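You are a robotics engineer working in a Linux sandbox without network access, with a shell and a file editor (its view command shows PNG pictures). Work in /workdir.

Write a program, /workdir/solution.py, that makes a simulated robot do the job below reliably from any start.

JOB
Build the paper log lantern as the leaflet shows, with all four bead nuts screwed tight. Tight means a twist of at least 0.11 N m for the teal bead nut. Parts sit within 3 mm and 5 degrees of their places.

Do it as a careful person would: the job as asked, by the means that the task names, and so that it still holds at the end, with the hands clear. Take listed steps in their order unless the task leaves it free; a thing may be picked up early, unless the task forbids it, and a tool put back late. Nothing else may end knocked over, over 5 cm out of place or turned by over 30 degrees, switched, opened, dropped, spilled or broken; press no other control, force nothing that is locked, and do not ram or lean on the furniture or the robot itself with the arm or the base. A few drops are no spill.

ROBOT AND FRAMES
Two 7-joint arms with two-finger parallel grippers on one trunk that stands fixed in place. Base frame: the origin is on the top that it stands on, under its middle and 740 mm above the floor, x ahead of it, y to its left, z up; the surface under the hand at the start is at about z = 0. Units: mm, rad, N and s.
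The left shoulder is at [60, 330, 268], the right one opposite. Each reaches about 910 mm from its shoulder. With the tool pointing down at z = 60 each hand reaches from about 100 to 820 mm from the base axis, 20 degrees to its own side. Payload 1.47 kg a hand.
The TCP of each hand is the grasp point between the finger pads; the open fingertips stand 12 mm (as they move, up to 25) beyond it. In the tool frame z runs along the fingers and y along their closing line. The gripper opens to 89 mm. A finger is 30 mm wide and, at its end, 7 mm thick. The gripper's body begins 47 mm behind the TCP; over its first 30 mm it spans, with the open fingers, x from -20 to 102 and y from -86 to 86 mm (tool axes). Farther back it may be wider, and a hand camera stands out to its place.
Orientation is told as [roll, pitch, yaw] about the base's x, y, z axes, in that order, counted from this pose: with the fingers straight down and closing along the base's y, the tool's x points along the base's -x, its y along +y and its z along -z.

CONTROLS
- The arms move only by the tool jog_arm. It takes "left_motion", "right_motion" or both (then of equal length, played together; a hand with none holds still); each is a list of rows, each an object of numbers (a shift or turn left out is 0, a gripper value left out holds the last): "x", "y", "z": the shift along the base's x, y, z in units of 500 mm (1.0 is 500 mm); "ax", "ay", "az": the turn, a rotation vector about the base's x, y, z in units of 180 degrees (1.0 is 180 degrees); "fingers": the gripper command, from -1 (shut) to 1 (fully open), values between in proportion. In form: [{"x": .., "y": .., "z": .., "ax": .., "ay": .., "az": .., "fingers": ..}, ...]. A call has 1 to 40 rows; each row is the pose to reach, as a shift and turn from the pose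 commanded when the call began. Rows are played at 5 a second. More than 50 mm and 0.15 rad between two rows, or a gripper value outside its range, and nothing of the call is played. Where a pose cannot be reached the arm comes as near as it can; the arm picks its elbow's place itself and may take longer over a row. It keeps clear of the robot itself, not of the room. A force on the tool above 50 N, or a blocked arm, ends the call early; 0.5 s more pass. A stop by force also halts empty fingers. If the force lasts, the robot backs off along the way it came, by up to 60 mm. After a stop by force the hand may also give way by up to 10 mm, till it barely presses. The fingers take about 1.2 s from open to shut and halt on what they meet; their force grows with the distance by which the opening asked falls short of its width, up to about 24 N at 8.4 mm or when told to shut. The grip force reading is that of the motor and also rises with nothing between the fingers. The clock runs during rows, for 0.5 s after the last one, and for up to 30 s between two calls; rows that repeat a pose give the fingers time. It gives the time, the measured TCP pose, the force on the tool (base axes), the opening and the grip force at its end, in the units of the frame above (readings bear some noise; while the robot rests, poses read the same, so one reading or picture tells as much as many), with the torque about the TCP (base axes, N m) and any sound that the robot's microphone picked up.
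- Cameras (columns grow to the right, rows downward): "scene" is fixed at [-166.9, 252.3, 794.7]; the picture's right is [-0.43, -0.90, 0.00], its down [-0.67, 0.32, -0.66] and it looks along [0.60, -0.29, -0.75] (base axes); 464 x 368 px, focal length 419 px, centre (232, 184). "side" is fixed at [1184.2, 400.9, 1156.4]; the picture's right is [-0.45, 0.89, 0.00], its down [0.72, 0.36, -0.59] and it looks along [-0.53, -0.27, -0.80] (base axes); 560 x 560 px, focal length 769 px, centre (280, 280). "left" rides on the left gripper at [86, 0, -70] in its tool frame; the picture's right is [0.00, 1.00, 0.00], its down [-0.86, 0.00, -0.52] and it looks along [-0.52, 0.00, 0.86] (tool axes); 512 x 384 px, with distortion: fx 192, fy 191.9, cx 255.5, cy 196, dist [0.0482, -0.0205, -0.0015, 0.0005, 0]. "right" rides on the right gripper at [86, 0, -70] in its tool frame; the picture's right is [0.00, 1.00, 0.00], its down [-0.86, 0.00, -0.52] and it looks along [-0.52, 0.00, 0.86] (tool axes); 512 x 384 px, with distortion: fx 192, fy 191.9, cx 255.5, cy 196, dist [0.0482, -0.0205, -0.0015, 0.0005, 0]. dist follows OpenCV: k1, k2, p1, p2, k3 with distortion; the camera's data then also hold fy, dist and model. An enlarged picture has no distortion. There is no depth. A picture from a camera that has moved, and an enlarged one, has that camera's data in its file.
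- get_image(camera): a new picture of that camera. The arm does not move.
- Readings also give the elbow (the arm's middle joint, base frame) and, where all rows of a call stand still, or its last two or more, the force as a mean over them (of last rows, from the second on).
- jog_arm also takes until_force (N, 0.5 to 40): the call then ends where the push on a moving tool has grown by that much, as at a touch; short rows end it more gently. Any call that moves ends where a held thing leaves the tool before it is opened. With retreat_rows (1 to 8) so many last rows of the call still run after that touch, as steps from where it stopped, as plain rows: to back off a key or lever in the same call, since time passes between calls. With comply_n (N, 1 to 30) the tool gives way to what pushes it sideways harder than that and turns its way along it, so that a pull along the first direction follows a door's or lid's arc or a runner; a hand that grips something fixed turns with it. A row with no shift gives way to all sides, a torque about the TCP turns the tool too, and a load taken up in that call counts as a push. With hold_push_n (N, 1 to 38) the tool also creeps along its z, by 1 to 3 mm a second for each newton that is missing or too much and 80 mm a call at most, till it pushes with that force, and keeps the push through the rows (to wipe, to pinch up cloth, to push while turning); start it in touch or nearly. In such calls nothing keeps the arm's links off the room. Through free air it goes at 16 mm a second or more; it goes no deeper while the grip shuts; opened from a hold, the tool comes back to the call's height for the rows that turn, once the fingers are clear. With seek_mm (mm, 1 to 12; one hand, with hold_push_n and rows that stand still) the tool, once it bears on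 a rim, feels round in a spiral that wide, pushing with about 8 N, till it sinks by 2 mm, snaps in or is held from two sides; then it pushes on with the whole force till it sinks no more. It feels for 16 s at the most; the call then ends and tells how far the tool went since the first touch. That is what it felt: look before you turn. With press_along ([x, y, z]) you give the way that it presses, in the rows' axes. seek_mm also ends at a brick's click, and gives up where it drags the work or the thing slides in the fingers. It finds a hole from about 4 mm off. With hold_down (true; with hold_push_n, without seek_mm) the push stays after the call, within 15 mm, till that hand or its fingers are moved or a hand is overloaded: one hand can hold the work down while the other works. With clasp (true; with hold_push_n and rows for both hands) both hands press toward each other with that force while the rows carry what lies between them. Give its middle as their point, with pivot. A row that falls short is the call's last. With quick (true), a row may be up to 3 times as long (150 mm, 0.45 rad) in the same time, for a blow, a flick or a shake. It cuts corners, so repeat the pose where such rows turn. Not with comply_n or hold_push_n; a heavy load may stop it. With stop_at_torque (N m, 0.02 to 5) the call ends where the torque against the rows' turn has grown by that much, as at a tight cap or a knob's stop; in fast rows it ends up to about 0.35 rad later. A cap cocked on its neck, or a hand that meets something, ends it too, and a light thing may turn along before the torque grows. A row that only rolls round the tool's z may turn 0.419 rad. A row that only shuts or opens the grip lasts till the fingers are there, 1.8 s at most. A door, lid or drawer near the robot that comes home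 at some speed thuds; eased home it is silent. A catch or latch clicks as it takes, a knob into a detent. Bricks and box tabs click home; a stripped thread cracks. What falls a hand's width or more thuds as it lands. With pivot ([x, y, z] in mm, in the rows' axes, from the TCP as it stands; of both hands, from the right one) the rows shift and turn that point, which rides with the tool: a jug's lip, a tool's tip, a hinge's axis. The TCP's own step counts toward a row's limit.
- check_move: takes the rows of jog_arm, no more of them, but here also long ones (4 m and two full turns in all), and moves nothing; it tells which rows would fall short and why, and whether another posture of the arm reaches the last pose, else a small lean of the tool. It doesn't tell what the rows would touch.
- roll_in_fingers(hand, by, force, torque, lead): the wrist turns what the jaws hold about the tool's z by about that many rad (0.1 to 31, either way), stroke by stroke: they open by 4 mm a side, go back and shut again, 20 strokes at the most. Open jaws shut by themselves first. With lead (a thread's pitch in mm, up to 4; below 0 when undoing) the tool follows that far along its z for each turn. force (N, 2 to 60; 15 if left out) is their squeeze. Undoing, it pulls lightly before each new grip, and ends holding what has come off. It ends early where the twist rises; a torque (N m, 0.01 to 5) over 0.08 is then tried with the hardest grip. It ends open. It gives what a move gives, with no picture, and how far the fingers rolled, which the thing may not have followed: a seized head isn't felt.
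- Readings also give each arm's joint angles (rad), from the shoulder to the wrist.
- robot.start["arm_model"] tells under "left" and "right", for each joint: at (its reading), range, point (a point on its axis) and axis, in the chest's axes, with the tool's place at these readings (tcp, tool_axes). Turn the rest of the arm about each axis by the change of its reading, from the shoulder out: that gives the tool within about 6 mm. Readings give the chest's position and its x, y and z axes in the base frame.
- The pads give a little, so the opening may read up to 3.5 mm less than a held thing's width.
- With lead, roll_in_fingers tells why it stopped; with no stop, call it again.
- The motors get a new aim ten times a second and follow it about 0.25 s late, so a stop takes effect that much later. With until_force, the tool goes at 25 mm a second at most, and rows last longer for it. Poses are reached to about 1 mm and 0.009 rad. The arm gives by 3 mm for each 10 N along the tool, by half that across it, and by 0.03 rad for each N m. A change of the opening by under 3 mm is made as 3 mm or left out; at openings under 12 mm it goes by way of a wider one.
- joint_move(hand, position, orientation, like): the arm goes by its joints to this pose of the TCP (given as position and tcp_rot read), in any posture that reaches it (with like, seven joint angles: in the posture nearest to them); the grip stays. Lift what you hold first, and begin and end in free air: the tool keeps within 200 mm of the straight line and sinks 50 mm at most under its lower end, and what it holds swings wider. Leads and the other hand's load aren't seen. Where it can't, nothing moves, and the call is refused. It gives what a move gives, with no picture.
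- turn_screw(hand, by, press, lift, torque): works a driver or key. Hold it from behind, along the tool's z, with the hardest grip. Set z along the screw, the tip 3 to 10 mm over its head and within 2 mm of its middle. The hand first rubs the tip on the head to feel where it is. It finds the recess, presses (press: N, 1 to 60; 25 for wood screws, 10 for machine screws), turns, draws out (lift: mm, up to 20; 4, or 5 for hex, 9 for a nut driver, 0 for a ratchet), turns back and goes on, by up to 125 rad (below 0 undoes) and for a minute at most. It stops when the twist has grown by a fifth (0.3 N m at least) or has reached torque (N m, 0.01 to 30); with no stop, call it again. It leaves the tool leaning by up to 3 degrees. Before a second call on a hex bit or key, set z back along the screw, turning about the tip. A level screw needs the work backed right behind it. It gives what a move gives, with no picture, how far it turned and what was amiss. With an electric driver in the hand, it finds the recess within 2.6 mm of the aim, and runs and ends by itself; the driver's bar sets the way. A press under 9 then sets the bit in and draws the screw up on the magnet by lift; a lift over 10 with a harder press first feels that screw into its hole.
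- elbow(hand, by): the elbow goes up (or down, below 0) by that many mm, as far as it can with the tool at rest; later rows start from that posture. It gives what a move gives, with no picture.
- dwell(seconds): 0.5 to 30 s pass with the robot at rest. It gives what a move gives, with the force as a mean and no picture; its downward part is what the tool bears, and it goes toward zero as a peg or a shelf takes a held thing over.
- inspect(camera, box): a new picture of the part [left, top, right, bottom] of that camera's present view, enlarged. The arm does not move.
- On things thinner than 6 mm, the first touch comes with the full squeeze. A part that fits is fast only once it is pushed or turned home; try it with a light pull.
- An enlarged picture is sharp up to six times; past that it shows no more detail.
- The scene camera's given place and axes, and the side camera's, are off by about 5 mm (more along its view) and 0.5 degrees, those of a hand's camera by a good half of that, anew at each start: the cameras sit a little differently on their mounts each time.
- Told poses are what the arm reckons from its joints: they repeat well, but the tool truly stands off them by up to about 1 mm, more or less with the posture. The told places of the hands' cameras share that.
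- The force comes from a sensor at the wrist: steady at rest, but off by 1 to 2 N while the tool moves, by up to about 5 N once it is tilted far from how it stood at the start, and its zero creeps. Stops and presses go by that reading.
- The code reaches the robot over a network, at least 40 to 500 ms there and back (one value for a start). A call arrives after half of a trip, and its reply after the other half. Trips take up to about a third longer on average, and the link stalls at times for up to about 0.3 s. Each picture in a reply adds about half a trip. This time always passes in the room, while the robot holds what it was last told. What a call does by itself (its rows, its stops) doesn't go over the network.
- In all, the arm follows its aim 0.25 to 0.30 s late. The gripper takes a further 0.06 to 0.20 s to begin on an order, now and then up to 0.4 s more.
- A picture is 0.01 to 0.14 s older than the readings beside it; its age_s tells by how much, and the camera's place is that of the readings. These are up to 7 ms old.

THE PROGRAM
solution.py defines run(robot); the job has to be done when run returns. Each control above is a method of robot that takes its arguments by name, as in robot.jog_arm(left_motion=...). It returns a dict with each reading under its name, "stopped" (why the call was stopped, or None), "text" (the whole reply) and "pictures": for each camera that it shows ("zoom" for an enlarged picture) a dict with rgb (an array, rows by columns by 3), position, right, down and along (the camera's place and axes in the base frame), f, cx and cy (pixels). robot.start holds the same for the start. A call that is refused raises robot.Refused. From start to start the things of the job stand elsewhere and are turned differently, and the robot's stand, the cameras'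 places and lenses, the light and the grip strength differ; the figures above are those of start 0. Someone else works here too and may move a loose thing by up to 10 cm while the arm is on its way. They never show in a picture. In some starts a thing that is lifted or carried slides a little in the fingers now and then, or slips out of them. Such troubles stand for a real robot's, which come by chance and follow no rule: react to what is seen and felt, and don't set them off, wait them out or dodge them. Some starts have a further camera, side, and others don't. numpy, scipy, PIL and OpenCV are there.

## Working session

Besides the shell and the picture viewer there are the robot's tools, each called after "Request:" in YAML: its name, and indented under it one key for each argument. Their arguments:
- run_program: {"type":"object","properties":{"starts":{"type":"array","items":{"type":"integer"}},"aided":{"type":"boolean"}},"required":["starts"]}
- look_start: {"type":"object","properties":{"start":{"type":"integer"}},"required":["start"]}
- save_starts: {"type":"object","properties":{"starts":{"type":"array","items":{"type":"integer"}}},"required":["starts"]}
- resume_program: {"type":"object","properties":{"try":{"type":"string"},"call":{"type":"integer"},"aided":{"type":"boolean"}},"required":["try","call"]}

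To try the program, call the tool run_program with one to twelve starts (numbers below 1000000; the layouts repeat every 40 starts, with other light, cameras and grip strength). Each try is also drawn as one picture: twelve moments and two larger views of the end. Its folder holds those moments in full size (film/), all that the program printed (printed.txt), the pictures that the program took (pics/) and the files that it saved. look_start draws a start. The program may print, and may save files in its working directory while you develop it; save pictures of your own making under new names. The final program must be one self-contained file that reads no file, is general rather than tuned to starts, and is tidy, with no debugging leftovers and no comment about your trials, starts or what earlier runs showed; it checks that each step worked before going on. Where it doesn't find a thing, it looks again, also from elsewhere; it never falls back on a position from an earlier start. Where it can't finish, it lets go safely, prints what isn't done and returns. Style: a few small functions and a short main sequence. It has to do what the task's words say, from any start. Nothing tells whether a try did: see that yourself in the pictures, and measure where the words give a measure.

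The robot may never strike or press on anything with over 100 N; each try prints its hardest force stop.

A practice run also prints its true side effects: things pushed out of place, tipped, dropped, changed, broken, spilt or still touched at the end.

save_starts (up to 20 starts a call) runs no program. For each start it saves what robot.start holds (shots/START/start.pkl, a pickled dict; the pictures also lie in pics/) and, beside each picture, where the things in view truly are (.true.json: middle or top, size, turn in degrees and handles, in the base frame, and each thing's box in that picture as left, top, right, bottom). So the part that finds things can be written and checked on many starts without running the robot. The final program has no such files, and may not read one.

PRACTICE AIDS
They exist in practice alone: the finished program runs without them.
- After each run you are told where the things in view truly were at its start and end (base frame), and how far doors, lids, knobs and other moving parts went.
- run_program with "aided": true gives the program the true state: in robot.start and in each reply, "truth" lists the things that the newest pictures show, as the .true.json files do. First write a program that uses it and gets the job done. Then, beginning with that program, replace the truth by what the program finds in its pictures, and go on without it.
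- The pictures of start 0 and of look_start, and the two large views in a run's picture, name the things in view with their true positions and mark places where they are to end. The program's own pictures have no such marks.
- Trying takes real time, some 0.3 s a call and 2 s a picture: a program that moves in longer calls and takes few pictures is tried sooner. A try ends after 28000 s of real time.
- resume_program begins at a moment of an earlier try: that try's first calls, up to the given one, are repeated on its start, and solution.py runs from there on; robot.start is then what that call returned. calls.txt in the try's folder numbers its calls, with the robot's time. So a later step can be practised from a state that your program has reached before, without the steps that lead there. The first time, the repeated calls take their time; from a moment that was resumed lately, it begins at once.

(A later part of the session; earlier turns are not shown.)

View /tmp/z212.png

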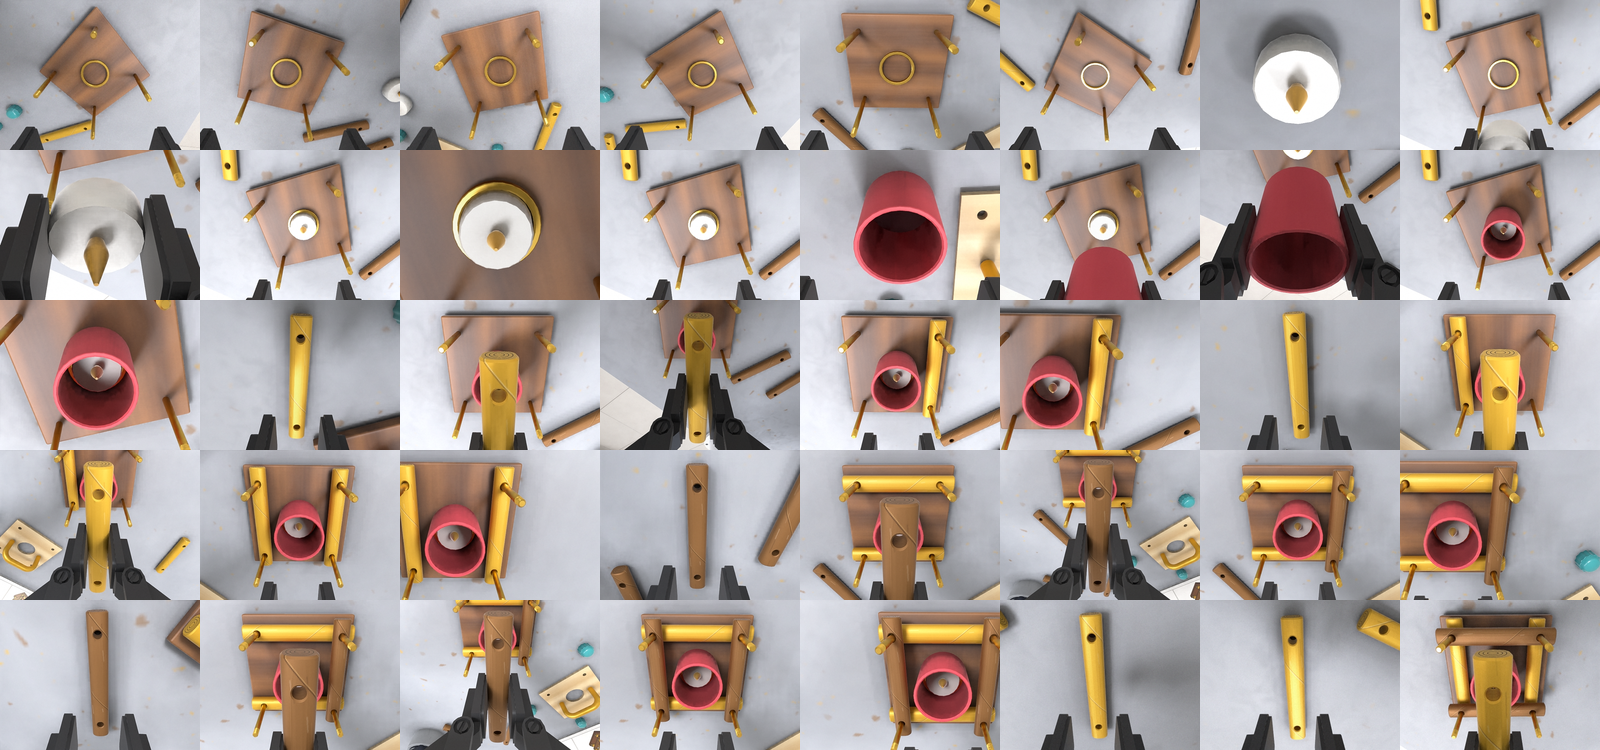

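View /tmp/z213.png

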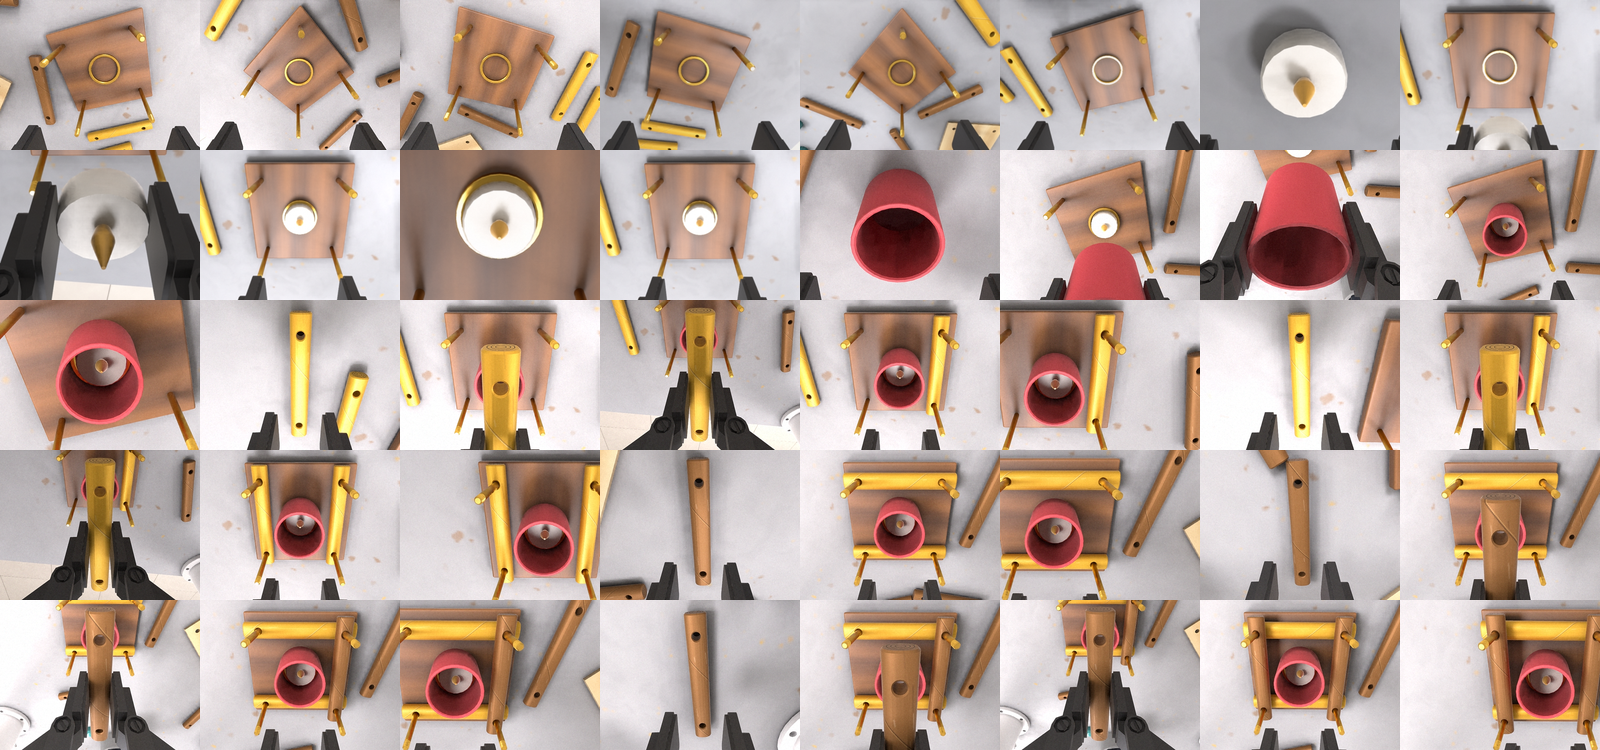

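View /tmp/z222.png

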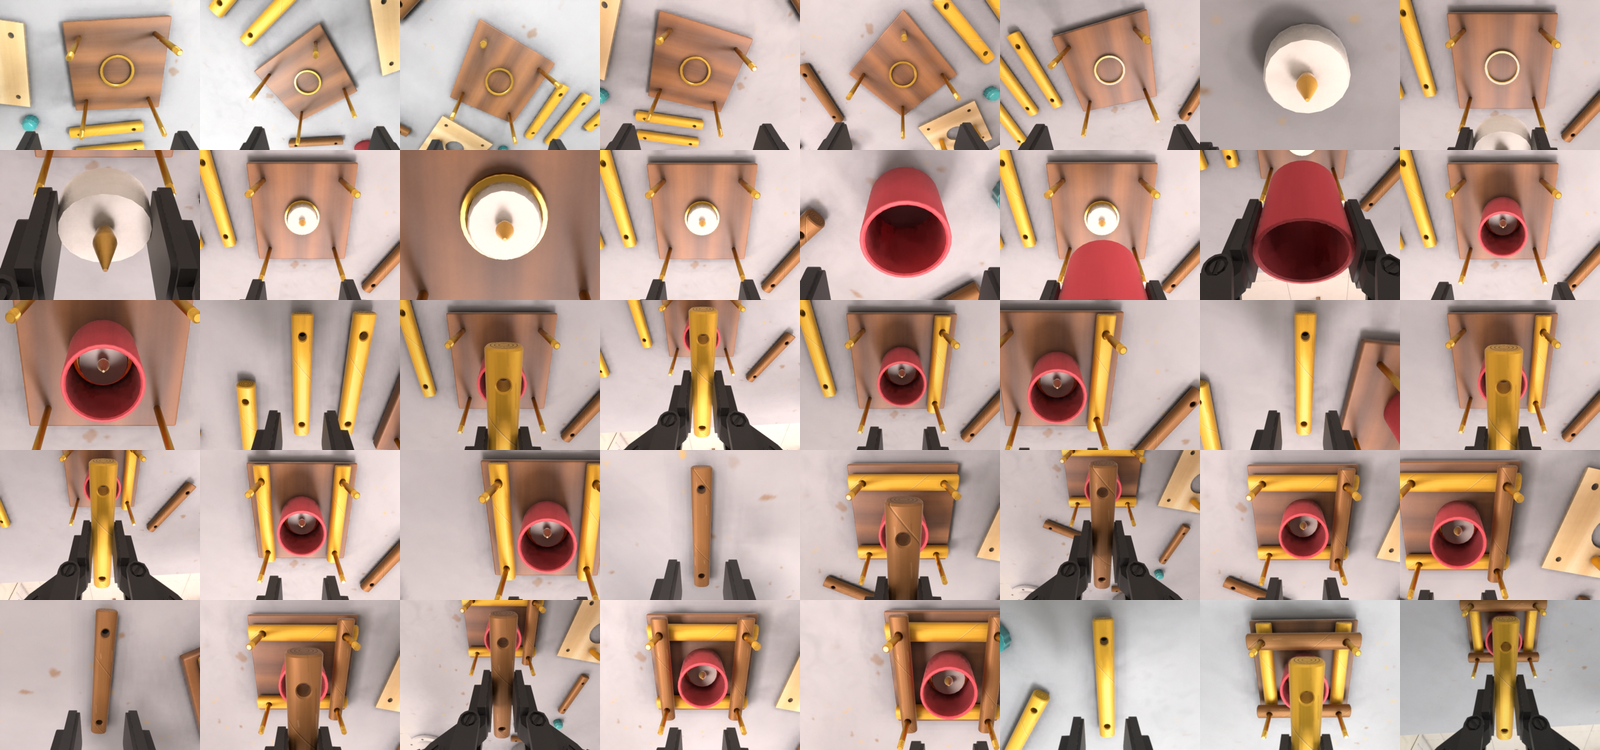

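Request:
run_program:
  starts: [224,225,226,227,228,229,230,231,232,233,234,235]

```text
start 224: the program ran to its end; ended at 1294 s after 753 calls; force stops 0; side effects: none; picture: runs/048_start224/film.png
truly, at the start (base frame, mm): lantern base middle [499.0, 119.0, 48.0], turned -12.0 degrees; battery tea light middle [534.0, -5.0, 18.0], turned 93.0 degrees; red card shade middle [298.0, -205.0, 30.0], turned -9.0 degrees; gold paper log middle [606.0, -65.0, 8.0], turned 85.0 degrees; gold paper log middle [813.0, -74.0, 8.0], turned 86.0 degrees; brown paper log middle [318.0, -50.0, 8.0], turned 88.0 degrees; brown paper log middle [355.0, 126.0, 8.0], turned -57.0 degrees; gold paper log middle [621.0, 98.0, 8.0], turned 95.0 degrees; gold paper log middle [767.0, 168.0, 8.0], turned 167.0 degrees; brown paper log middle [203.0, -170.0, 8.0], turned -124.0 degrees; brown paper log middle [114.0, 80.0, 8.0], turned 117.0 degrees; lantern top frame middle [441.0, -141.0, 30.0], turned -34.0 degrees; teal bead nut middle [681.0, 2.0, 11.0], turned 24.0 degrees; teal bead nut middle [745.0, 78.0, 11.0], turned 101.0 degrees; teal bead nut middle [261.0, -3.0, 11.0], turned 57.0 degrees; teal bead nut middle [358.0, 236.0, 11.0], turned 163.0 degrees
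truly, at the end (base frame, mm): lantern base middle [495.0, 120.0, 48.0], turned -24.0 degrees; battery tea light middle [495.0, 120.0, 32.0], turned 101.0 degrees; red card shade middle [495.0, 120.0, 44.0], turned 11.0 degrees; gold paper log middle [513.0, 164.0, 22.0], turned 156.0 degrees; gold paper log middle [514.0, 163.0, 54.0], turned -23.0 degrees; brown paper log middle [452.0, 139.0, 38.0], turned 66.0 degrees; brown paper log middle [538.0, 102.0, 38.0], turned -114.0 degrees; gold paper log middle [476.0, 78.0, 22.0], turned 156.0 degrees; gold paper log middle [476.0, 78.0, 54.0], turned 156.0 degrees; brown paper log middle [452.0, 138.0, 70.0], turned -114.0 degrees; brown paper log middle [537.0, 101.0, 70.0], turned 66.0 degrees; lantern top frame middle [494.0, 120.0, 108.0], turned -24.0 degrees; teal bead nut middle [519.0, 58.0, 95.0], turned -18.0 degrees; teal bead nut middle [471.0, 182.0, 95.0], turned 128.0 degrees; teal bead nut middle [433.0, 96.0, 95.0], turned 94.0 degrees; teal bead nut middle [557.0, 144.0, 95.0], turned 129.0 degrees
trouble: the fingers did not shut on the gold log
the lantern is built

start 225: the program ran to its end; ended at 1528 s after 806 calls; force stops 0; side effects: none; picture: runs/048_start225/film.png
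truly, at the start (base frame, mm): lantern base middle [450.0, 28.0, 48.0], turned 180.0 degrees; battery tea light middle [603.0, -11.0, 18.0], turned -25.0 degrees; red card shade middle [393.0, -191.0, 30.0], turned 86.0 degrees; gold paper log middle [568.0, 219.0, 8.0], turned 73.0 degrees; gold paper log middle [676.0, -147.0, 8.0], turned -102.0 degrees; brown paper log middle [313.0, 47.0, 8.0], turned 51.0 degrees; brown paper log middle [144.0, -195.0, 8.0], turned 59.0 degrees; gold paper log middle [776.0, -130.0, 8.0], turned -88.0 degrees; gold paper log middle [723.0, 64.0, 8.0], turned 121.0 degrees; brown paper log middle [230.0, 14.0, 8.0], turned -92.0 degrees; brown paper log middle [149.0, 130.0, 8.0], turned -124.0 degrees; lantern top frame middle [537.0, -140.0, 30.0], turned -63.0 degrees; teal bead nut middle [566.0, 69.0, 11.0], turned 11.0 degrees; teal bead nut middle [718.0, -28.0, 11.0], turned 75.0 degrees; teal bead nut middle [312.0, -105.0, 11.0], turned 112.0 degrees; teal bead nut middle [139.0, -72.0, 11.0], turned -10.0 degrees
truly, at the end (base frame, mm): lantern base middle [441.0, 25.0, 48.0], turned 170.0 degrees; red card shade middle [442.0, 25.0, 44.0], turned 107.0 degrees; gold paper log middle [434.0, -21.0, 22.0], turned -10.0 degrees; gold paper log middle [450.0, 71.0, 22.0], turned -9.0 degrees; brown paper log middle [395.0, 33.0, 38.0], turned 81.0 degrees; brown paper log middle [488.0, 18.0, 70.0], turned 81.0 degrees; gold paper log middle [433.0, -21.0, 54.0], turned -10.0 degrees; gold paper log middle [449.0, 71.0, 54.0], turned 170.0 degrees; brown paper log middle [396.0, 34.0, 70.0], turned -100.0 degrees; brown paper log middle [487.0, 17.0, 38.0], turned -100.0 degrees; lantern top frame middle [442.0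, 25.0, 108.0], turned -10.0 degrees; teal bead nut middle [403.0, 80.0, 95.0], turned -17.0 degrees; teal bead nut middle [480.0, -29.0, 95.0], turned 46.0 degrees; teal bead nut middle [387.0, -13.0, 95.0], turned 102.0 degrees; teal bead nut middle [495.0, 64.0, 95.0], turned 33.0 degrees; leaflet middle [450.0, -354.0, 133.0], turned 180.0 degrees
trouble: the hand did not get to its place (stopped in row 12 (left hand): the held thing left the tool; the commanded pose is now the measured one)
trouble: the bead nut lies otherwise than it seemed
trouble: joint_move was refused: it found no way there; nothing moved
trouble: joint_move was refused: it found no way there; nothing moved
trouble: the bead nut lies otherwise than it seemed
the lantern is built

start 226: the program ran to its end; ended at 1309 s after 785 calls; force stops 0; side effects: none; picture: runs/048_start226/film.png
truly, at the start (base frame, mm): lantern base middle [211.0, 137.0, 48.0], turned -15.0 degrees; battery tea light middle [325.0, 384.0, 18.0], turned 67.0 degrees; red card shade middle [469.0, 21.0, 30.0], turned -130.0 degrees; gold paper log middle [198.0, 300.0, 8.0], turned 20.0 degrees; gold paper log middle [365.0, 502.0, 8.0], turned 8.0 degrees; brown paper log middle [273.0, 30.0, 8.0], turned 1.0 degrees; brown paper log middle [287.0, -42.0, 8.0], turned 28.0 degrees; gold paper log middle [381.0, 248.0, 8.0], turned 168.0 degrees; gold paper log middle [173.0, 487.0, 8.0], turned 105.0 degrees; brown paper log middle [505.0, -110.0, 8.0], turned -60.0 degrees; brown paper log middle [251.0, -184.0, 8.0], turned 43.0 degrees; lantern top frame middle [446.0, 141.0, 30.0], turned -91.0 degrees; teal bead nut middle [409.0, 390.0, 11.0], turned -128.0 degrees;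 teal bead nut middle [358.0, 318.0, 11.0], turned 3.0 degrees; teal bead nut middle [359.0, -116.0, 11.0], turned -99.0 degrees; teal bead nut middle [170.0, -99.0, 11.0], turned -137.0 degrees
truly, at the end (base frame, mm): lantern base middle [262.0, 668.0, 48.0], turned 73.0 degrees; battery tea light middle [263.0, 668.0, 32.0], turned 65.0 degrees; red card shade middle [262.0, 668.0, 44.0], turned -55.0 degrees; gold paper log middle [307.0, 654.0, 54.0], turned 73.0 degrees; gold paper log middle [307.0, 654.0, 22.0], turned 73.0 degrees; brown paper log middle [275.0, 713.0, 38.0], turned 163.0 degrees; brown paper log middle [249.0, 623.0, 70.0], turned 164.0 degrees; gold paper log middle [217.0, 682.0, 22.0], turned -106.0 degrees; gold paper log middle [217.0, 682.0, 54.0], turned 73.0 degrees; brown paper log middle [276.0, 712.0, 70.0], turned -17.0 degrees; brown paper log middle [249.0, 623.0, 38.0], turned 163.0 degrees; lantern top frame middle [263.0, 668.0, 108.0], turned -107.0 degrees; teal bead nut middle [321.0, 699.0, 95.0], turned -130.0 degrees; teal bead nut middle [204.0, 636.0, 95.0], turned 57.0 degrees; teal bead nut middle [294.0, 609.0, 95.0], turned 177.0 degrees; teal bead nut middle [231.0, 726.0, 95.0], turned -29.0 degrees
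trouble: the fingers did not shut on the shade
trouble: the base is not where it was seen
the lantern is built

start 227: the program ran to its end; ended at 1464 s after 777 calls; force stops 0; side effects: none; picture: runs/048_start227/film.png
truly, at the start (base frame, mm): lantern base middle [444.0, 21.0, 48.0], turned -178.0 degrees; battery tea light middle [443.0, 188.0, 18.0], turned -161.0 degrees; red card shade middle [93.0, -24.0, 30.0], turned 107.0 degrees; gold paper log middle [757.0, -17.0, 8.0], turned 135.0 degrees; gold paper log middle [591.0, -195.0, 8.0], turned 171.0 degrees; brown paper log middle [332.0, 16.0, 8.0], turned -91.0 degrees; brown paper log middle [261.0, -72.0, 8.0], turned 72.0 degrees; gold paper log middle [588.0, -9.0, 8.0], turned -123.0 degrees; gold paper log middle [792.0, -164.0, 8.0], turned 3.0 degrees; brown paper log middle [251.0, 128.0, 8.0], turned 162.0 degrees; brown paper log middle [188.0, -199.0, 8.0], turned -10.0 degrees; lantern top frame middle [438.0, -150.0, 30.0], turned 180.0 degrees; teal bead nut middle [697.0, -228.0, 11.0], turned 58.0 degrees; teal bead nut middle [712.0, 154.0, 11.0], turned 66.0 degrees; teal bead nut middle [324.0, -162.0, 11.0], turned 163.0 degrees; teal bead nut middle [189.0, -16.0, 11.0], turned -45.0 degrees
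truly, at the end (base frame, mm): lantern base middle [435.0, 21.0, 48.0], turned 168.0 degrees; battery tea light middle [435.0, 22.0, 32.0], turned -178.0 degrees; red card shade middle [435.0, 21.0, 44.0], turned 141.0 degrees; gold paper log middle [426.0, -24.0, 54.0], turned 168.0 degrees; gold paper log middle [425.0, -24.0, 22.0], turned 168.0 degrees; brown paper log middle [480.0, 12.0, 38.0], turned -102.0 degrees; brown paper log middle [389.0, 31.0, 70.0], turned 78.0 degrees; gold paper log middle [444.0, 68.0, 22.0], turned 168.0 degrees; gold paper log middle [444.0, 67.0, 54.0], turned -12.0 degrees; brown paper log middle [389.0, 30.0, 38.0], turned 78.0 degrees; brown paper log middle [481.0, 12.0, 70.0], turned -102.0 degrees; lantern top frame middle [436.0, 22.0, 108.0], turned 168.0 degrees; teal bead nut middle [471.0, -34.0, 95.0], turned 112.0 degrees; teal bead nut middle [398.0, 77.0, 95.0], turned 4.0 degrees; teal bead nut middle [379.0, -15.0, 95.0], turned 138.0 degrees; teal bead nut middle [490.0, 58.0, 95.0], turned 151.0 degrees
trouble: the hand did not get to its place (stopped in row 5 (right hand): the held thing left the tool; the commanded pose is now the measured one)
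trouble: the brown log does not go in
the lantern is built

start 228: the program ran to its end; ended at 1257 s after 723 calls; force stops 0; side effects: none; picture: runs/048_start228/film.png
truly, at the start (base frame, mm): lantern base middle [450.0, 28.0, 48.0], turned 180.0 degrees; battery tea light middle [705.0, -185.0, 18.0], turned 54.0 degrees; red card shade middle [293.0, -87.0, 30.0], turned -92.0 degrees; gold paper log middle [590.0, 56.0, 8.0], turned -93.0 degrees; gold paper log middle [336.0, 52.0, 8.0], turned -98.0 degrees; brown paper log middle [84.0, 127.0, 8.0], turned 95.0 degrees; brown paper log middle [269.0, 27.0, 8.0], turned -86.0 degrees; gold paper log middle [718.0, 78.0, 8.0], turned -109.0 degrees; gold paper log middle [707.0, -86.0, 8.0], turned -175.0 degrees; brown paper log middle [197.0, 12.0, 8.0], turned -76.0 degrees; brown paper log middle [119.0, -102.0, 8.0], turned 0.0 degrees; lantern top frame middle [430.0, -149.0, 30.0], turned -176.0 degrees; teal bead nut middle [635.0, 26.0, 11.0], turned -170.0 degrees; teal bead nut middle [796.0, 56.0, 11.0], turned 55.0 degrees; teal bead nut middle [289.0, -174.0, 11.0], turned 117.0 degrees; teal bead nut middle [95.0, -41.0, 11.0], turned 124.0 degrees
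truly, at the end (base frame, mm): lantern base middle [448.0, 44.0, 48.0], turned 158.0 degrees; battery tea light middle [448.0, 44.0, 32.0], turned 61.0 degrees; red card shade middle [448.0, 44.0, 44.0], turned -70.0 degrees; gold paper log middle [430.0, 1.0, 22.0], turned 157.0 degrees; gold paper log middle [465.0, 88.0, 22.0], turned -22.0 degrees; brown paper log middle [491.0, 27.0, 70.0], turned 68.0 degrees; brown paper log middle [492.0, 26.0, 38.0], turned -112.0 degrees; gold paper log middle [430.0, 1.0, 54.0], turned 158.0 degrees; gold paper log middle [466.0, 87.0, 54.0], turned 158.0 degrees; brown paper log middle [405.0, 62.0, 70.0], turned -112.0 degrees; brown paper log middle [405.0, 62.0, 38.0], turned 68.0 degrees; lantern top frame middle [449.0, 45.0, 108.0], turned 158.0 degrees; teal bead nut middle [509.0, 70.0, 95.0], turned -97.0 degrees; teal bead nut middle [473.0, -17.0, 95.0], turned 88.0 degrees; teal bead nut middle [386.0, 18.0, 95.0], turned 166.0 degrees; teal bead nut middle [422.0, 105.0, 95.0], turned 160.0 degrees
trouble: the arm did not get to its place (stopped (left hand): the held thing left the tool; the commanded pose is now the measured one)
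the lantern is built

start 229: the program ran to its end; ended at 1309 s after 722 calls; force stops 0; side effects: none; picture: runs/048_start229/film.png
truly, at the start (base frame, mm): lantern base middle [507.0, 139.0, 48.0], turned -98.0 degrees; battery tea light middle [386.0, 29.0, 18.0], turned 157.0 degrees; red card shade middle [98.0, -130.0, 30.0], turned 124.0 degrees; gold paper log middle [791.0, 44.0, 8.0], turned -168.0 degrees; gold paper log middle [644.0, 158.0, 8.0], turned 74.0 degrees; brown paper log middle [337.0, 139.0, 8.0], turned 90.0 degrees; brown paper log middle [223.0, -169.0, 8.0], turned 5.0 degrees; gold paper log middle [692.0, -165.0, 8.0], turned 130.0 degrees; gold paper log middle [856.0, -100.0, 8.0], turned 179.0 degrees; brown paper log middle [206.0, 129.0, 8.0], turned -56.0 degrees; brown paper log middle [230.0, -12.0, 8.0], turned -87.0 degrees; lantern top frame middle [438.0, -132.0, 30.0], turned 4.0 degrees; teal bead nut middle [469.0, 11.0, 11.0], turned -160.0 degrees; teal bead nut middle [643.0, -72.0, 11.0], turned -100.0 degrees; teal bead nut middle [174.0, -80.0, 11.0], turned -36.0 degrees; teal bead nut middle [312.0, 19.0, 11.0], turned 156.0 degrees
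truly, at the end (base frame, mm): lantern base middle [506.0, 140.0, 48.0], turned -100.0 degrees; battery tea light middle [505.0, 140.0, 32.0], turned 147.0 degrees; red card shade middle [506.0, 140.0, 44.0], turned -169.0 degrees; gold paper log middle [551.0, 133.0, 54.0], turned 80.0 degrees; gold paper log middle [460.0, 149.0, 22.0], turned 80.0 degrees; brown paper log middle [497.0, 95.0, 70.0], turned 170.0 degrees; brown paper log middle [513.0, 187.0, 70.0], turned -10.0 degrees; gold paper log middle [552.0, 132.0, 22.0], turned 80.0 degrees; gold paper log middle [459.0, 148.0, 54.0], turned -100.0 degrees; brown paper log middle [498.0, 94.0, 38.0], turned -10.0 degrees; brown paper log middle [513.0, 187.0, 38.0], turned 170.0 degrees; lantern top frame middle [505.0, 141.0, 108.0], turned 80.0 degrees; teal bead nut middle [451.0, 102.0, 95.0], turned -121.0 degrees; teal bead nut middle [560.0, 179.0, 95.0], turned -180.0 degrees; teal bead nut middle [467.0, 194.0, 95.0], turned 17.0 degrees; teal bead nut middle [544.0, 86.0, 95.0], turned -172.0 degrees
the lantern is built

start 230: the program ran to its end; ended at 1374 s after 749 calls; force stops 0; side effects: none; picture: runs/048_start230/film.png
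truly, at the start (base frame, mm): lantern base middle [469.0, 18.0, 48.0], turned 174.0 degrees; battery tea light middle [828.0, -43.0, 18.0], turned 139.0 degrees; red card shade middle [176.0, -77.0, 30.0], turned 124.0 degrees; gold paper log middle [655.0, -179.0, 8.0], turned -26.0 degrees; gold paper log middle [616.0, -112.0, 8.0], turned 178.0 degrees; brown paper log middle [103.0, 36.0, 8.0], turned 87.0 degrees; brown paper log middle [289.0, 119.0, 8.0], turned -105.0 degrees; gold paper log middle [665.0, 95.0, 8.0], turned 123.0 degrees; gold paper log middle [784.0, 74.0, 8.0], turned 72.0 degrees; brown paper log middle [457.0, 164.0, 8.0], turned -150.0 degrees; brown paper log middle [211.0, 126.0, 8.0], turned -112.0 degrees; lantern top frame middle [442.0, -135.0, 30.0], turned 180.0 degrees; teal bead nut middle [769.0, -37.0, 11.0], turned -65.0 degrees; teal bead nut middle [652.0, -19.0, 11.0], turned -10.0 degrees; teal bead nut middle [345.0, -105.0, 11.0], turned 91.0 degrees; teal bead nut middle [255.0, -143.0, 11.0], turned 26.0 degrees
truly, at the end (base frame, mm): lantern base middle [467.0, 14.0, 48.0], turned 172.0 degrees; battery tea light middle [467.0, 14.0, 32.0], turned 100.0 degrees; red card shade middle [467.0, 14.0, 44.0], turned 176.0 degrees; gold paper log middle [460.0, -32.0, 54.0], turned -8.0 degrees; gold paper log middle [474.0, 61.0, 22.0], turned 172.0 degrees; brown paper log middle [513.0, 8.0, 70.0], turned 82.0 degrees; brown paper log middle [420.0, 20.0, 38.0], turned -97.0 degrees; gold paper log middle [460.0, -32.0, 22.0], turned 172.0 degrees; gold paper log middle [474.0, 61.0, 54.0], turned 172.0 degrees; brown paper log middle [421.0, 21.0, 70.0], turned -98.0 degrees; brown paper log middle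 [513.0, 8.0, 38.0], turned -98.0 degrees; lantern top frame middle [467.0, 13.0, 108.0], turned 172.0 degrees; teal bead nut middle [427.0, 67.0, 95.0], turned 13.0 degrees; teal bead nut middle [414.0, -26.0, 95.0], turned 76.0 degrees; teal bead nut middle [520.0, 54.0, 95.0], turned 41.0 degrees; teal bead nut middle [507.0, -39.0, 95.0], turned 109.0 degrees
trouble: the fingers did not shut on the tea light
the lantern is built

start 231: the program ran to its end; ended at 1443 s after 777 calls; force stops 0; side effects: none; picture: runs/048_start231/film.png
truly, at the start (base frame, mm): lantern base middle [184.0, -29.0, 48.0], turned 162.0 degrees; battery tea light middle [473.0, -168.0, 18.0], turned -74.0 degrees; red card shade middle [440.0, -303.0, 30.0], turned -171.0 degrees; gold paper log middle [409.0, 50.0, 8.0], turned 9.0 degrees; gold paper log middle [293.0, 313.0, 8.0], turned 134.0 degrees; brown paper log middle [173.0, -167.0, 8.0], turned -14.0 degrees; brown paper log middle [276.0, -220.0, 8.0], turned 0.0 degrees; gold paper log middle [188.0, 152.0, 8.0], turned 28.0 degrees; gold paper log middle [137.0, 231.0, 8.0], turned -11.0 degrees; brown paper log middle [190.0, -288.0, 8.0], turned 170.0 degrees; brown paper log middle [328.0, -360.0, 8.0], turned -87.0 degrees; lantern top frame middle [463.0, -58.0, 30.0], turned -95.0 degrees; teal bead nut middle [400.0, 162.0, 11.0], turned 32.0 degrees; teal bead nut middle [316.0, -68.0, 11.0], turned -118.0 degrees; teal bead nut middle [221.0, -342.0, 11.0], turned 10.0 degrees; teal bead nut middle [364.0, -469.0, 11.0], turned -5.0 degrees
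truly, at the end (base frame, mm): lantern base middle [181.0, -28.0, 48.0], turned 160.0 degrees; battery tea light middle [182.0, -28.0, 32.0], turned -3.0 degrees; red card shade middle [181.0, -28.0, 44.0], turned -115.0 degrees; gold paper log middle [166.0, -72.0, 54.0], turned -20.0 degrees; gold paper log middle [166.0, -72.0, 22.0], turned 160.0 degrees; brown paper log middle [225.0, -44.0, 38.0], turned 70.0 degrees; brown paper log middle [225.0, -44.0, 70.0], turned 70.0 degrees; gold paper log middle [197.0, 16.0, 22.0], turned -20.0 degrees; gold paper log middle [197.0, 16.0, 54.0], turned -20.0 degrees; brown paper log middle [137.0, -12.0, 70.0], turned 70.0 degrees; brown paper log middle [137.0, -11.0, 38.0], turned 70.0 degrees; lantern top frame middle [181.0, -28.0, 108.0], turned -20.0 degrees; teal bead nut middle [121.0, -56.0, 95.0], turned 56.0 degrees; teal bead nut middle [242.0, 0.0, 95.0], turned -55.0 degrees; teal bead nut middle [153.0, 32.0, 95.0], turned 4.0 degrees; teal bead nut middle [209.0, -88.0, 95.0], turned 20.0 degrees
trouble: the hand did not get to its place (stopped in row 2 (left hand): the held thing left the tool; the commanded pose is now the measured one)
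trouble: the hand did not get to its place (stopped in row 10 (left hand): the held thing left the tool; the commanded pose is now the measured one)
trouble: the hand did not get to its place (stopped in row 9 (right hand): the held thing left the tool; the commanded pose is now the measured one)
the lantern is built

start 232: the program ran to its end; ended at 1241 s after 763 calls; force stops 0; side effects: none; picture: runs/048_start232/film.png
truly, at the start (base frame, mm): lantern base middle [517.0, 168.0, 48.0], turned 146.0 degrees; battery tea light middle [316.0, 72.0, 18.0], turned -44.0 degrees; red card shade middle [295.0, -179.0, 30.0], turned 22.0 degrees; gold paper log middle [820.0, 83.0, 8.0], turned -117.0 degrees; gold paper log middle [730.0, -108.0, 8.0], turned -179.0 degrees; brown paper log middle [101.0, 34.0, 8.0], turned 103.0 degrees; brown paper log middle [357.0, -58.0, 8.0], turned -75.0 degrees; gold paper log middle [683.0, -5.0, 8.0], turned 112.0 degrees; gold paper log middle [661.0, -158.0, 8.0], turned -174.0 degrees; brown paper log middle [231.0, -7.0, 8.0], turned -82.0 degrees; brown paper log middle [100.0, -148.0, 8.0], turned 82.0 degrees; lantern top frame middle [481.0, -163.0, 30.0], turned 102.0 degrees; teal bead nut middle [489.0, 11.0, 11.0], turned 64.0 degrees; teal bead nut middle [664.0, 115.0, 11.0], turned -134.0 degrees; teal bead nut middle [434.0, 17.0, 11.0], turned -135.0 degrees; teal bead nut middle [172.0, -137.0, 11.0], turned 110.0 degrees
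truly, at the end (base frame, mm): lantern base middle [513.0, 166.0, 48.0], turned 141.0 degrees; battery tea light middle [514.0, 165.0, 32.0], turned -23.0 degrees; red card shade middle [514.0, 165.0, 44.0], turned 58.0 degrees; gold paper log middle [543.0, 202.0, 54.0], turned -39.0 degrees; gold paper log middle [544.0, 202.0, 22.0], turned -40.0 degrees; brown paper log middle [477.0, 196.0, 70.0], turned 51.0 degrees; brown paper log middle [477.0, 195.0, 38.0], turned -129.0 degrees; gold paper log middle [484.0, 129.0, 54.0], turned 141.0 degrees; gold paper log middle [484.0, 129.0, 22.0], turned 140.0 degrees; brown paper log middle [550.0, 137.0, 38.0], turned -129.0 degrees; brown paper log middle [549.0, 136.0, 70.0], turned 51.0 degrees; lantern top frame middle [513.0, 165.0, 108.0], turned 141.0 degrees; teal bead nut middle [447.0, 159.0, 95.0], turned 66.0 degrees; teal bead nut middle [520.0, 100.0, 95.0], turned -176.0 degrees; teal bead nut middle [507.0, 232.0, 95.0], turned -151.0 degrees; teal bead nut middle [580.0, 172.0, 95.0], turned -152.0 degrees
the lantern is built

start 233: the program ran to its end; ended at 1407 s after 754 calls; force stops 0; side effects: none; picture: runs/048_start233/film.png
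truly, at the start (base frame, mm): lantern base middle [234.0, 333.0, 48.0], turned -44.0 degrees; battery tea light middle [274.0, 518.0, 18.0], turned -23.0 degrees; red card shade middle [267.0, -59.0, 30.0], turned 79.0 degrees; gold paper log middle [459.0, 352.0, 8.0], turned 142.0 degrees; gold paper log middle [607.0, 419.0, 8.0], turned -115.0 degrees; brown paper log middle [243.0, 157.0, 8.0], turned -36.0 degrees; brown paper log middle [156.0, 158.0, 8.0], turned -30.0 degrees; gold paper log middle [658.0, 297.0, 8.0], turned 64.0 degrees; gold paper log middle [536.0, 232.0, 8.0], turned 93.0 degrees; brown paper log middle [94.0, 138.0, 8.0], turned -52.0 degrees; brown paper log middle [61.0, 60.0, 8.0], turned 150.0 degrees; lantern top frame middle [414.0, 152.0, 30.0], turned -135.0 degrees; teal bead nut middle [312.0, 227.0, 11.0], turned 82.0 degrees; teal bead nut middle [395.0, 22.0, 11.0], turned -122.0 degrees; teal bead nut middle [327.0, 28.0, 11.0], turned -134.0 degrees; teal bead nut middle [91.0, -59.0, 11.0], turned -86.0 degrees
truly, at the end (base frame, mm): lantern base middle [462.0, 527.0, 48.0], turned -29.0 degrees; battery tea light middle [462.0, 527.0, 32.0], turned -8.0 degrees; red card shade middle [463.0, 526.0, 44.0], turned 169.0 degrees; gold paper log middle [485.0, 568.0, 22.0], turned 151.0 degrees; gold paper log middle [440.0, 486.0, 54.0], turned -29.0 degrees; brown paper log middle [503.0, 504.0, 38.0], turned 60.0 degrees; brown paper log middle [421.0, 549.0, 38.0], turned 60.0 degrees; gold paper log middle [484.0, 568.0, 54.0], turned 151.0 degrees; gold paper log middle [439.0, 485.0, 22.0], turned 151.0 degrees; brown paper log middle [502.0, 504.0, 70.0], turned 61.0 degrees; brown paper log middle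 [421.0, 549.0, 70.0], turned -119.0 degrees; lantern top frame middle [461.0, 527.0, 108.0], turned -29.0 degrees; teal bead nut middle [480.0, 463.0, 95.0], turned 88.0 degrees; teal bead nut middle [526.0, 545.0, 95.0], turned -122.0 degrees; teal bead nut middle [398.0, 508.0, 95.0], turned -127.0 degrees; teal bead nut middle [444.0, 590.0, 95.0], turned 79.0 degrees
the lantern is built

start 234: the program ran to its end; ended at 1162 s after 689 calls; force stops 0; side effects: none; picture: runs/048_start234/film.png
truly, at the start (base frame, mm): lantern base middle [469.0, 19.0, 48.0], turned 176.0 degrees; battery tea light middle [731.0, 64.0, 18.0], turned -50.0 degrees; red card shade middle [298.0, -123.0, 30.0], turned 6.0 degrees; gold paper log middle [574.0, 111.0, 8.0], turned -85.0 degrees; gold paper log middle [593.0, -49.0, 8.0], turned -79.0 degrees; brown paper log middle [335.0, 71.0, 8.0], turned -76.0 degrees; brown paper log middle [173.0, -179.0, 8.0], turned 171.0 degrees; gold paper log middle [829.0, 99.0, 8.0], turned -49.0 degrees; gold paper log middle [707.0, -134.0, 8.0], turned -100.0 degrees; brown paper log middle [283.0, 134.0, 8.0], turned 87.0 degrees; brown paper log middle [129.0, -77.0, 8.0], turned -101.0 degrees; lantern top frame middle [446.0, -142.0, 30.0], turned -175.0 degrees; teal bead nut middle [652.0, -99.0, 11.0], turned -2.0 degrees; teal bead nut middle [608.0, -167.0, 11.0], turned 179.0 degrees; teal bead nut middle [504.0, 150.0, 11.0], turned 68.0 degrees; teal bead nut middle [222.0, 85.0, 11.0], turned 77.0 degrees
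truly, at the end (base frame, mm): lantern base middle [471.0, 14.0, 48.0], turned 174.0 degrees; battery tea light middle [472.0, 14.0, 32.0], turned -55.0 degrees; red card shade middle [472.0, 14.0, 44.0], turned 28.0 degrees; gold paper log middle [466.0, -34.0, 22.0], turned 174.0 degrees; gold paper log middle [466.0, -34.0, 54.0], turned -6.0 degrees; brown paper log middle [517.0, 9.0, 38.0], turned -96.0 degrees; brown paper log middle [518.0, 9.0, 70.0], turned -96.0 degrees; gold paper log middle [475.0, 60.0, 54.0], turned -6.0 degrees; gold paper log middle [476.0, 60.0, 22.0], turned -6.0 degrees; brown paper log middle [425.0, 18.0, 38.0], turned 84.0 degrees; brown paper log middle [424.0, 18.0, 70.0], turned -96.0 degrees; lantern top frame middle [471.0, 13.0, 108.0], turned 174.0 degrees; teal bead nut middle [429.0, 65.0, 95.0], turned -13.0 degrees; teal bead nut middle [513.0, -38.0, 95.0], turned -128.0 degrees; teal bead nut middle [420.0, -28.0, 95.0], turned 115.0 degrees; teal bead nut middle [523.0, 56.0, 95.0], turned 87.0 degrees
trouble: the fingers did not shut on the shade
the lantern is built

start 235: the program ran to its end; ended at 1269 s after 721 calls; force stops 0; side effects: none; picture: runs/048_start235/film.png
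truly, at the start (base frame, mm): lantern base middle [463.0, 41.0, 48.0], turned -178.0 degrees; battery tea light middle [689.0, -192.0, 18.0], turned -86.0 degrees; red card shade middle [113.0, -60.0, 30.0], turned 58.0 degrees; gold paper log middle [593.0, -36.0, 8.0], turned -58.0 degrees; gold paper log middle [809.0, 125.0, 8.0], turned 52.0 degrees; brown paper log middle [206.0, 5.0, 8.0], turned 66.0 degrees; brown paper log middle [289.0, 5.0, 8.0], turned -75.0 degrees; gold paper log middle [647.0, 106.0, 8.0], turned -78.0 degrees; gold paper log middle [718.0, -43.0, 8.0], turned -12.0 degrees; brown paper log middle [270.0, 174.0, 8.0], turned -16.0 degrees; brown paper log middle [119.0, 76.0, 8.0], turned -90.0 degrees; lantern top frame middle [434.0, -135.0, 30.0], turned 30.0 degrees; teal bead nut middle [768.0, -205.0, 11.0], turned -39.0 degrees; teal bead nut middle [622.0, -210.0, 11.0], turned -162.0 degrees; teal bead nut middle [275.0, -124.0, 11.0], turned -130.0 degrees; teal bead nut middle [375.0, 145.0, 11.0], turned 48.0 degrees
truly, at the end (base frame, mm): lantern base middle [453.0, 37.0, 48.0], turned 170.0 degrees; battery tea light middle [453.0, 37.0, 32.0], turned -67.0 degrees; red card shade middle [453.0, 37.0, 44.0], turned 108.0 degrees; gold paper log middle [461.0, 84.0, 22.0], turned -10.0 degrees; gold paper log middle [445.0, -9.0, 54.0], turned -10.0 degrees; brown paper log middle [499.0, 30.0, 38.0], turned 80.0 degrees; brown paper log middle [406.0, 46.0, 38.0], turned -100.0 degrees; gold paper log middle [445.0, -8.0, 22.0], turned 170.0 degrees; gold paper log middle [461.0, 83.0, 54.0], turned -10.0 degrees; brown paper log middle [499.0, 30.0, 70.0], turned -100.0 degrees; brown paper log middle [407.0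, 46.0, 70.0], turned -100.0 degrees; lantern top frame middle [453.0, 38.0, 108.0], turned -10.0 degrees; teal bead nut middle [491.0, -17.0, 95.0], turned 12.0 degrees; teal bead nut middle [507.0, 76.0, 95.0], turned -70.0 degrees; teal bead nut middle [415.0, 92.0, 95.0], turned -62.0 degrees; teal bead nut middle [399.0, -1.0, 95.0], turned 5.0 degrees
the lantern is built
```

View /workdir/runs/048_start226/film.png

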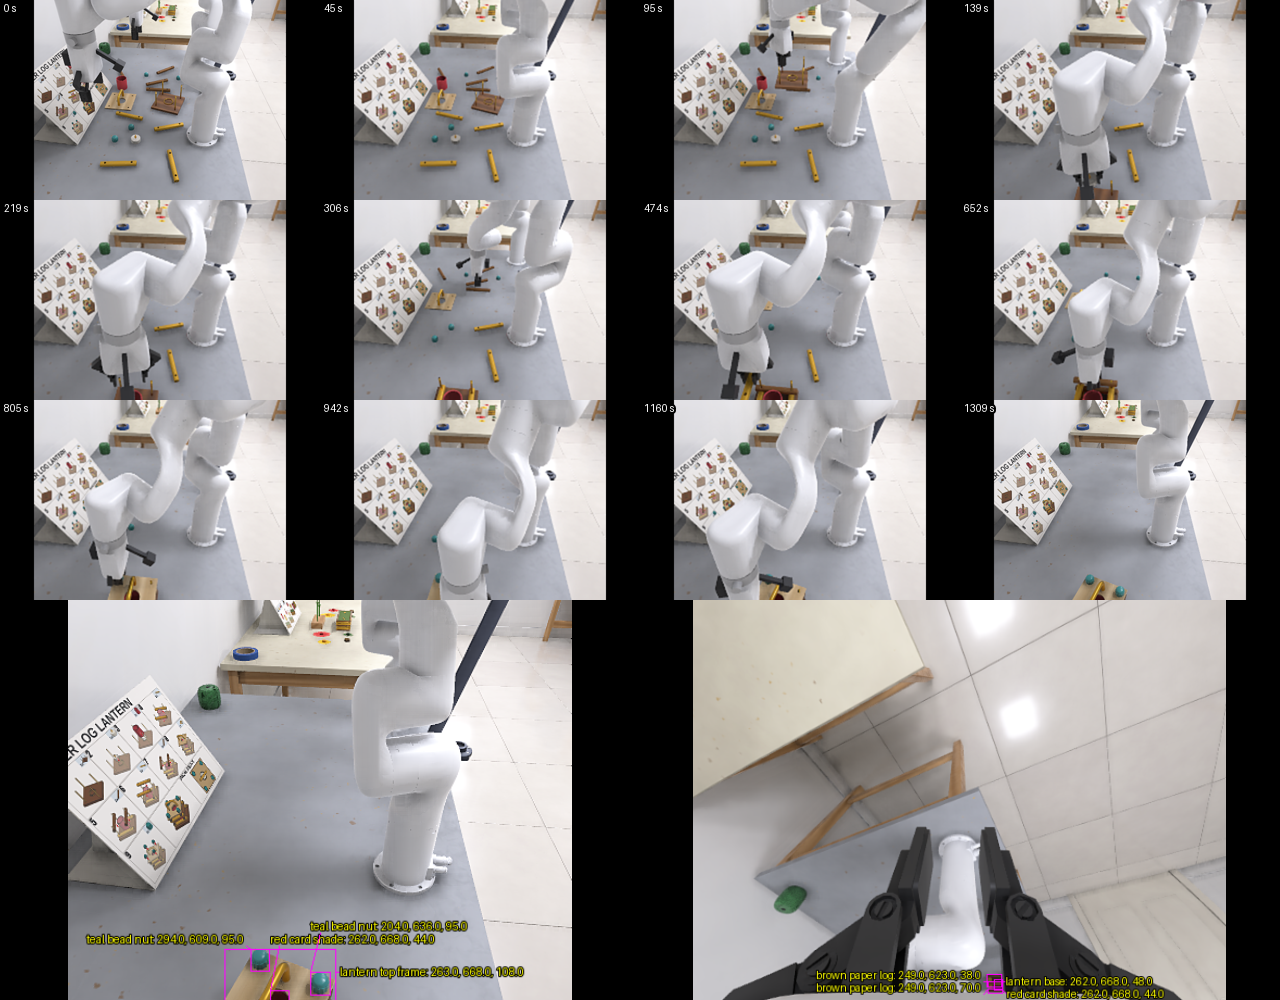

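```bash
cd /workdir && grep -n "^def \|^class \|    def " solution.py | sed -n 1,200p | awk -F: '{printf "%s:%s  ", $1, $2}' | sed 's/ \+/ /g' | cut -c1-7000; echo; grep -n -i "cramped\|roomier\|relocat\|move_base\|make_room" solution.py
```

```text
19:def pose(position=(0, 0, 0), turn=(0, 0, 0)) 25:def flat(x, y, z=0.0, yaw=0.0) 29:def shifted(T, x=0.0, y=0.0, z=0.0) 33:def apply(T, points) 37:def yaw_of(T) 41:def tilt_of(T) 45:def difference(A, B) 50:def apart(A, B) 54:def outside(a, b) 64:def ring(radius, z, x=0.0, y=0.0, n=24) 69:def lathe(profile, x=0.0, y=0.0, n=24) 73:def block(xs, ys, zs) 77:def bar(radius, xs, ys, zs) 114:def middle_of(kind) 118:def lying(kind, roll) 124:def tip_depth(opening) 129:def finger_boxes(opening) 145:class View 148: def __init__(self, picture, mount=np.eye(4)) 160: def camera(self) 163: def project(self, points, camera=None) 175: def contains(self, uv, border=1) 178: def sample(self, image, uv) 181: def cover(self, clouds, grow=2) 190:def outline(view, cloud, T, count) 203:def edge_profiles(view, pieces, T, reach) 225:def search_edges(view, pieces, T, reach, turn) 242:def match_edges(view, pieces, T, reach) 255:def fit(views, pieces, starts, spread, mount_spread=(), windows=(2.5, 1.5, 1.2)) 262: def unpack(x) 266: def misses(x) 305:class Chart 308: def __init__(self, middle, half, step) 312: def holds(self, points) 315: def colours(self, view, z) 333: def matches(self, view, z, names) 339: def stencil(self, half, yaw) 346:def average(image, mask) 350:def spot(view, kind, chart, least=0.6, heights=None) 378:def spot_leaflet(views, chart) 400:class Chain 403: def __init__(self, model, chest) 416: def links(self, q) 425: def tool(self, q) 428: def solve(self, goals, q, rounds=25) 442: def postures(self, goals, swing) 457: def raised(self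, first, last, reach) 462: def lifted(self, q) 467: def room(self, q) 486:def fill(spans, radius) 494:def hand_balls(opening) 499:def carried(T, balls) 504:def arm_balls(chain, q) 510:def post(start, end, radius) 516:def box(T, spans, rounding=0.0) 521:def drum(T, radius, low, high) 525:def bulk(kind, T) 536:def room_bulk(leaflet, wall) 552:def clearance(balls, boxes) 562:def ball_clearance(balls, others) 572:class Trouble(Exception) 576:class NoWay(Trouble) 580:class Arm 581: def __init__(self, robot, name, readings) 593: def reading(self, key) 597: def tool(self) 602: def q(self) 606: def spin(self) 611: def opening(self) 615: def rests(self) 618: def balls(self, q) 622: def is_at(self, goal, distance, angle) 626: def call(self, control, goal, **arguments) 638: def play(self, shift, turn, count, rest=0, fingers=None, **options) 649: def jog(self, goal, step=25.0, **options) 654: def roll(self, angle, step=0.4, **options) 658: def move(self, goal, step=25.0, **options) 662: def fingers(self, opening) 667: def swing_to(self, q) 675: def in_own_view(self) 679: def look(self, points) 703:class Part 704: def __init__(self, kind, T, roll=0.0) 709: def lie(self) 713: def clouds(self) 717: def bulk(self) 721: def pieces(self) 726:def open_width(kind, skew=0.0) 730:def part_balls(kind) 735:def grasps(kind, tilts, skew=0.0) 756:def righting_grasps(part, skew) 766:def righted(part, G) 777:def backed(T, distance) 781:class Bench 784: def __init__(self, robot) 794: def other(self, arm) 797: def trusted(self) 800: def placed(self, step) 803: def lantern(self) 806: def parts(self, but=None) 809: def obstacles(self, but=None) 812: def gaps(self, arm, q, hand, obstacles, other=None) 820: def choose(self, arm, goals, hand, obstacles, bonus=0.0, rise=HIGH) 841: def plan_grip(self, arm, part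, tilts) 860: def rest_posture(self, arm) 872: def rest(self, arm) 876: def route(self, arm, q) 882: def gap(*route) 896: def travel(self, arm, q) 920:def wide_view(bench, camera) 933:def distances(places, arm) 937:def covers(part, T, margin) 942:def sightings(bench, view, kind, chart) 954:def in_plain_view(bench, view, chart, part) 964:def unbuilt(bench, kind) 968:def missing(bench) 973:def forget(bench) 978:def note(bench, view, chart, weight) 1000:def whole_table(bench) 1004:def look_out(bench, arm, place, spin) 1016:def survey(bench) 1029:def glance(bench, arm, part) 1039:def close_view(arm, part, others) 1048:def locate(view, part, reach=7.0, pieces=None) 1055:def best_fit(fits) 1059:def locate_log(view, part) 1073:def locate_any_way(view, part) 1088:def measure(bench, arm, part) 1100:def lantern_edges(stack, shown) 1107:def measure_base(bench, arm) 1127:def views_from_above(bench, place) 1135:def find_base(bench) 1148:def search_lantern(bench, kind) 1160:def along_grain(view, T) 1170:def measure_held(arm) 1185:def calibrate(bench, arm, base) 1221:def grips(arm, kind) 1225:def check_grip(arm) 1230:def approach(bench, arm, part, tilts) 1245:def pick(bench, arm, part, tilts) 1265:def free_places(bench, arm, taker) 1280:def plan_rest_place(bench, arm, takers) 1293:def set_down(bench, arm, takers) 1306:def heights(step) 1314:def plan_stroke(bench, arm, step) 1323:def plan_place(bench, arm, step) 1338:def able_arms(bench, step) 1345:def take(bench, parts, arms, tilts) 1356:def neighbours(bench, parts) 1363:def face_hands(bench, part) 1372:def fetch(bench, step) 1393:def hover(bench, arm, step) 1403:def overlook(bench, arm, step) 1412:def height_of_load(arm) 1417:def lower(arm, step, goal) 1432:def insert(bench, arm, step) 1455:def let_go(arm, kind, height=HOVER) 1462:def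 tighten(arm, idle) 1472:def screw(bench, arm, step, nut) 1499:def sighting(bench, arm, step, least_share, rises=(0,)) 1511:def press_home(bench, arm, step) 1523:def record(bench, arm, step) 1531:def already_there(bench, arm, step) 1539:def confirm(bench, arm, step) 1546:def add_part(bench, step) 1569:def find_room(bench) 1584:def furnish(bench) 1593:def loose_base(bench) 1602:def prepare(bench) 1617:def recover(bench) 1633:def withdraw(bench) 1638:def attempt(bench, task, *arguments, after_trouble=False) 1655:def run(robot) 

1217:CRAMPED = 260.0     # nearer to a shoulder than this, neither arm can work on the base
1274:        usable &= distances(places, each) > (CRAMPED + 20 if kind == "base" else 180)
1610:    if distances(base.T[:3, 3], arms[0]) < CRAMPED and carriers:
```

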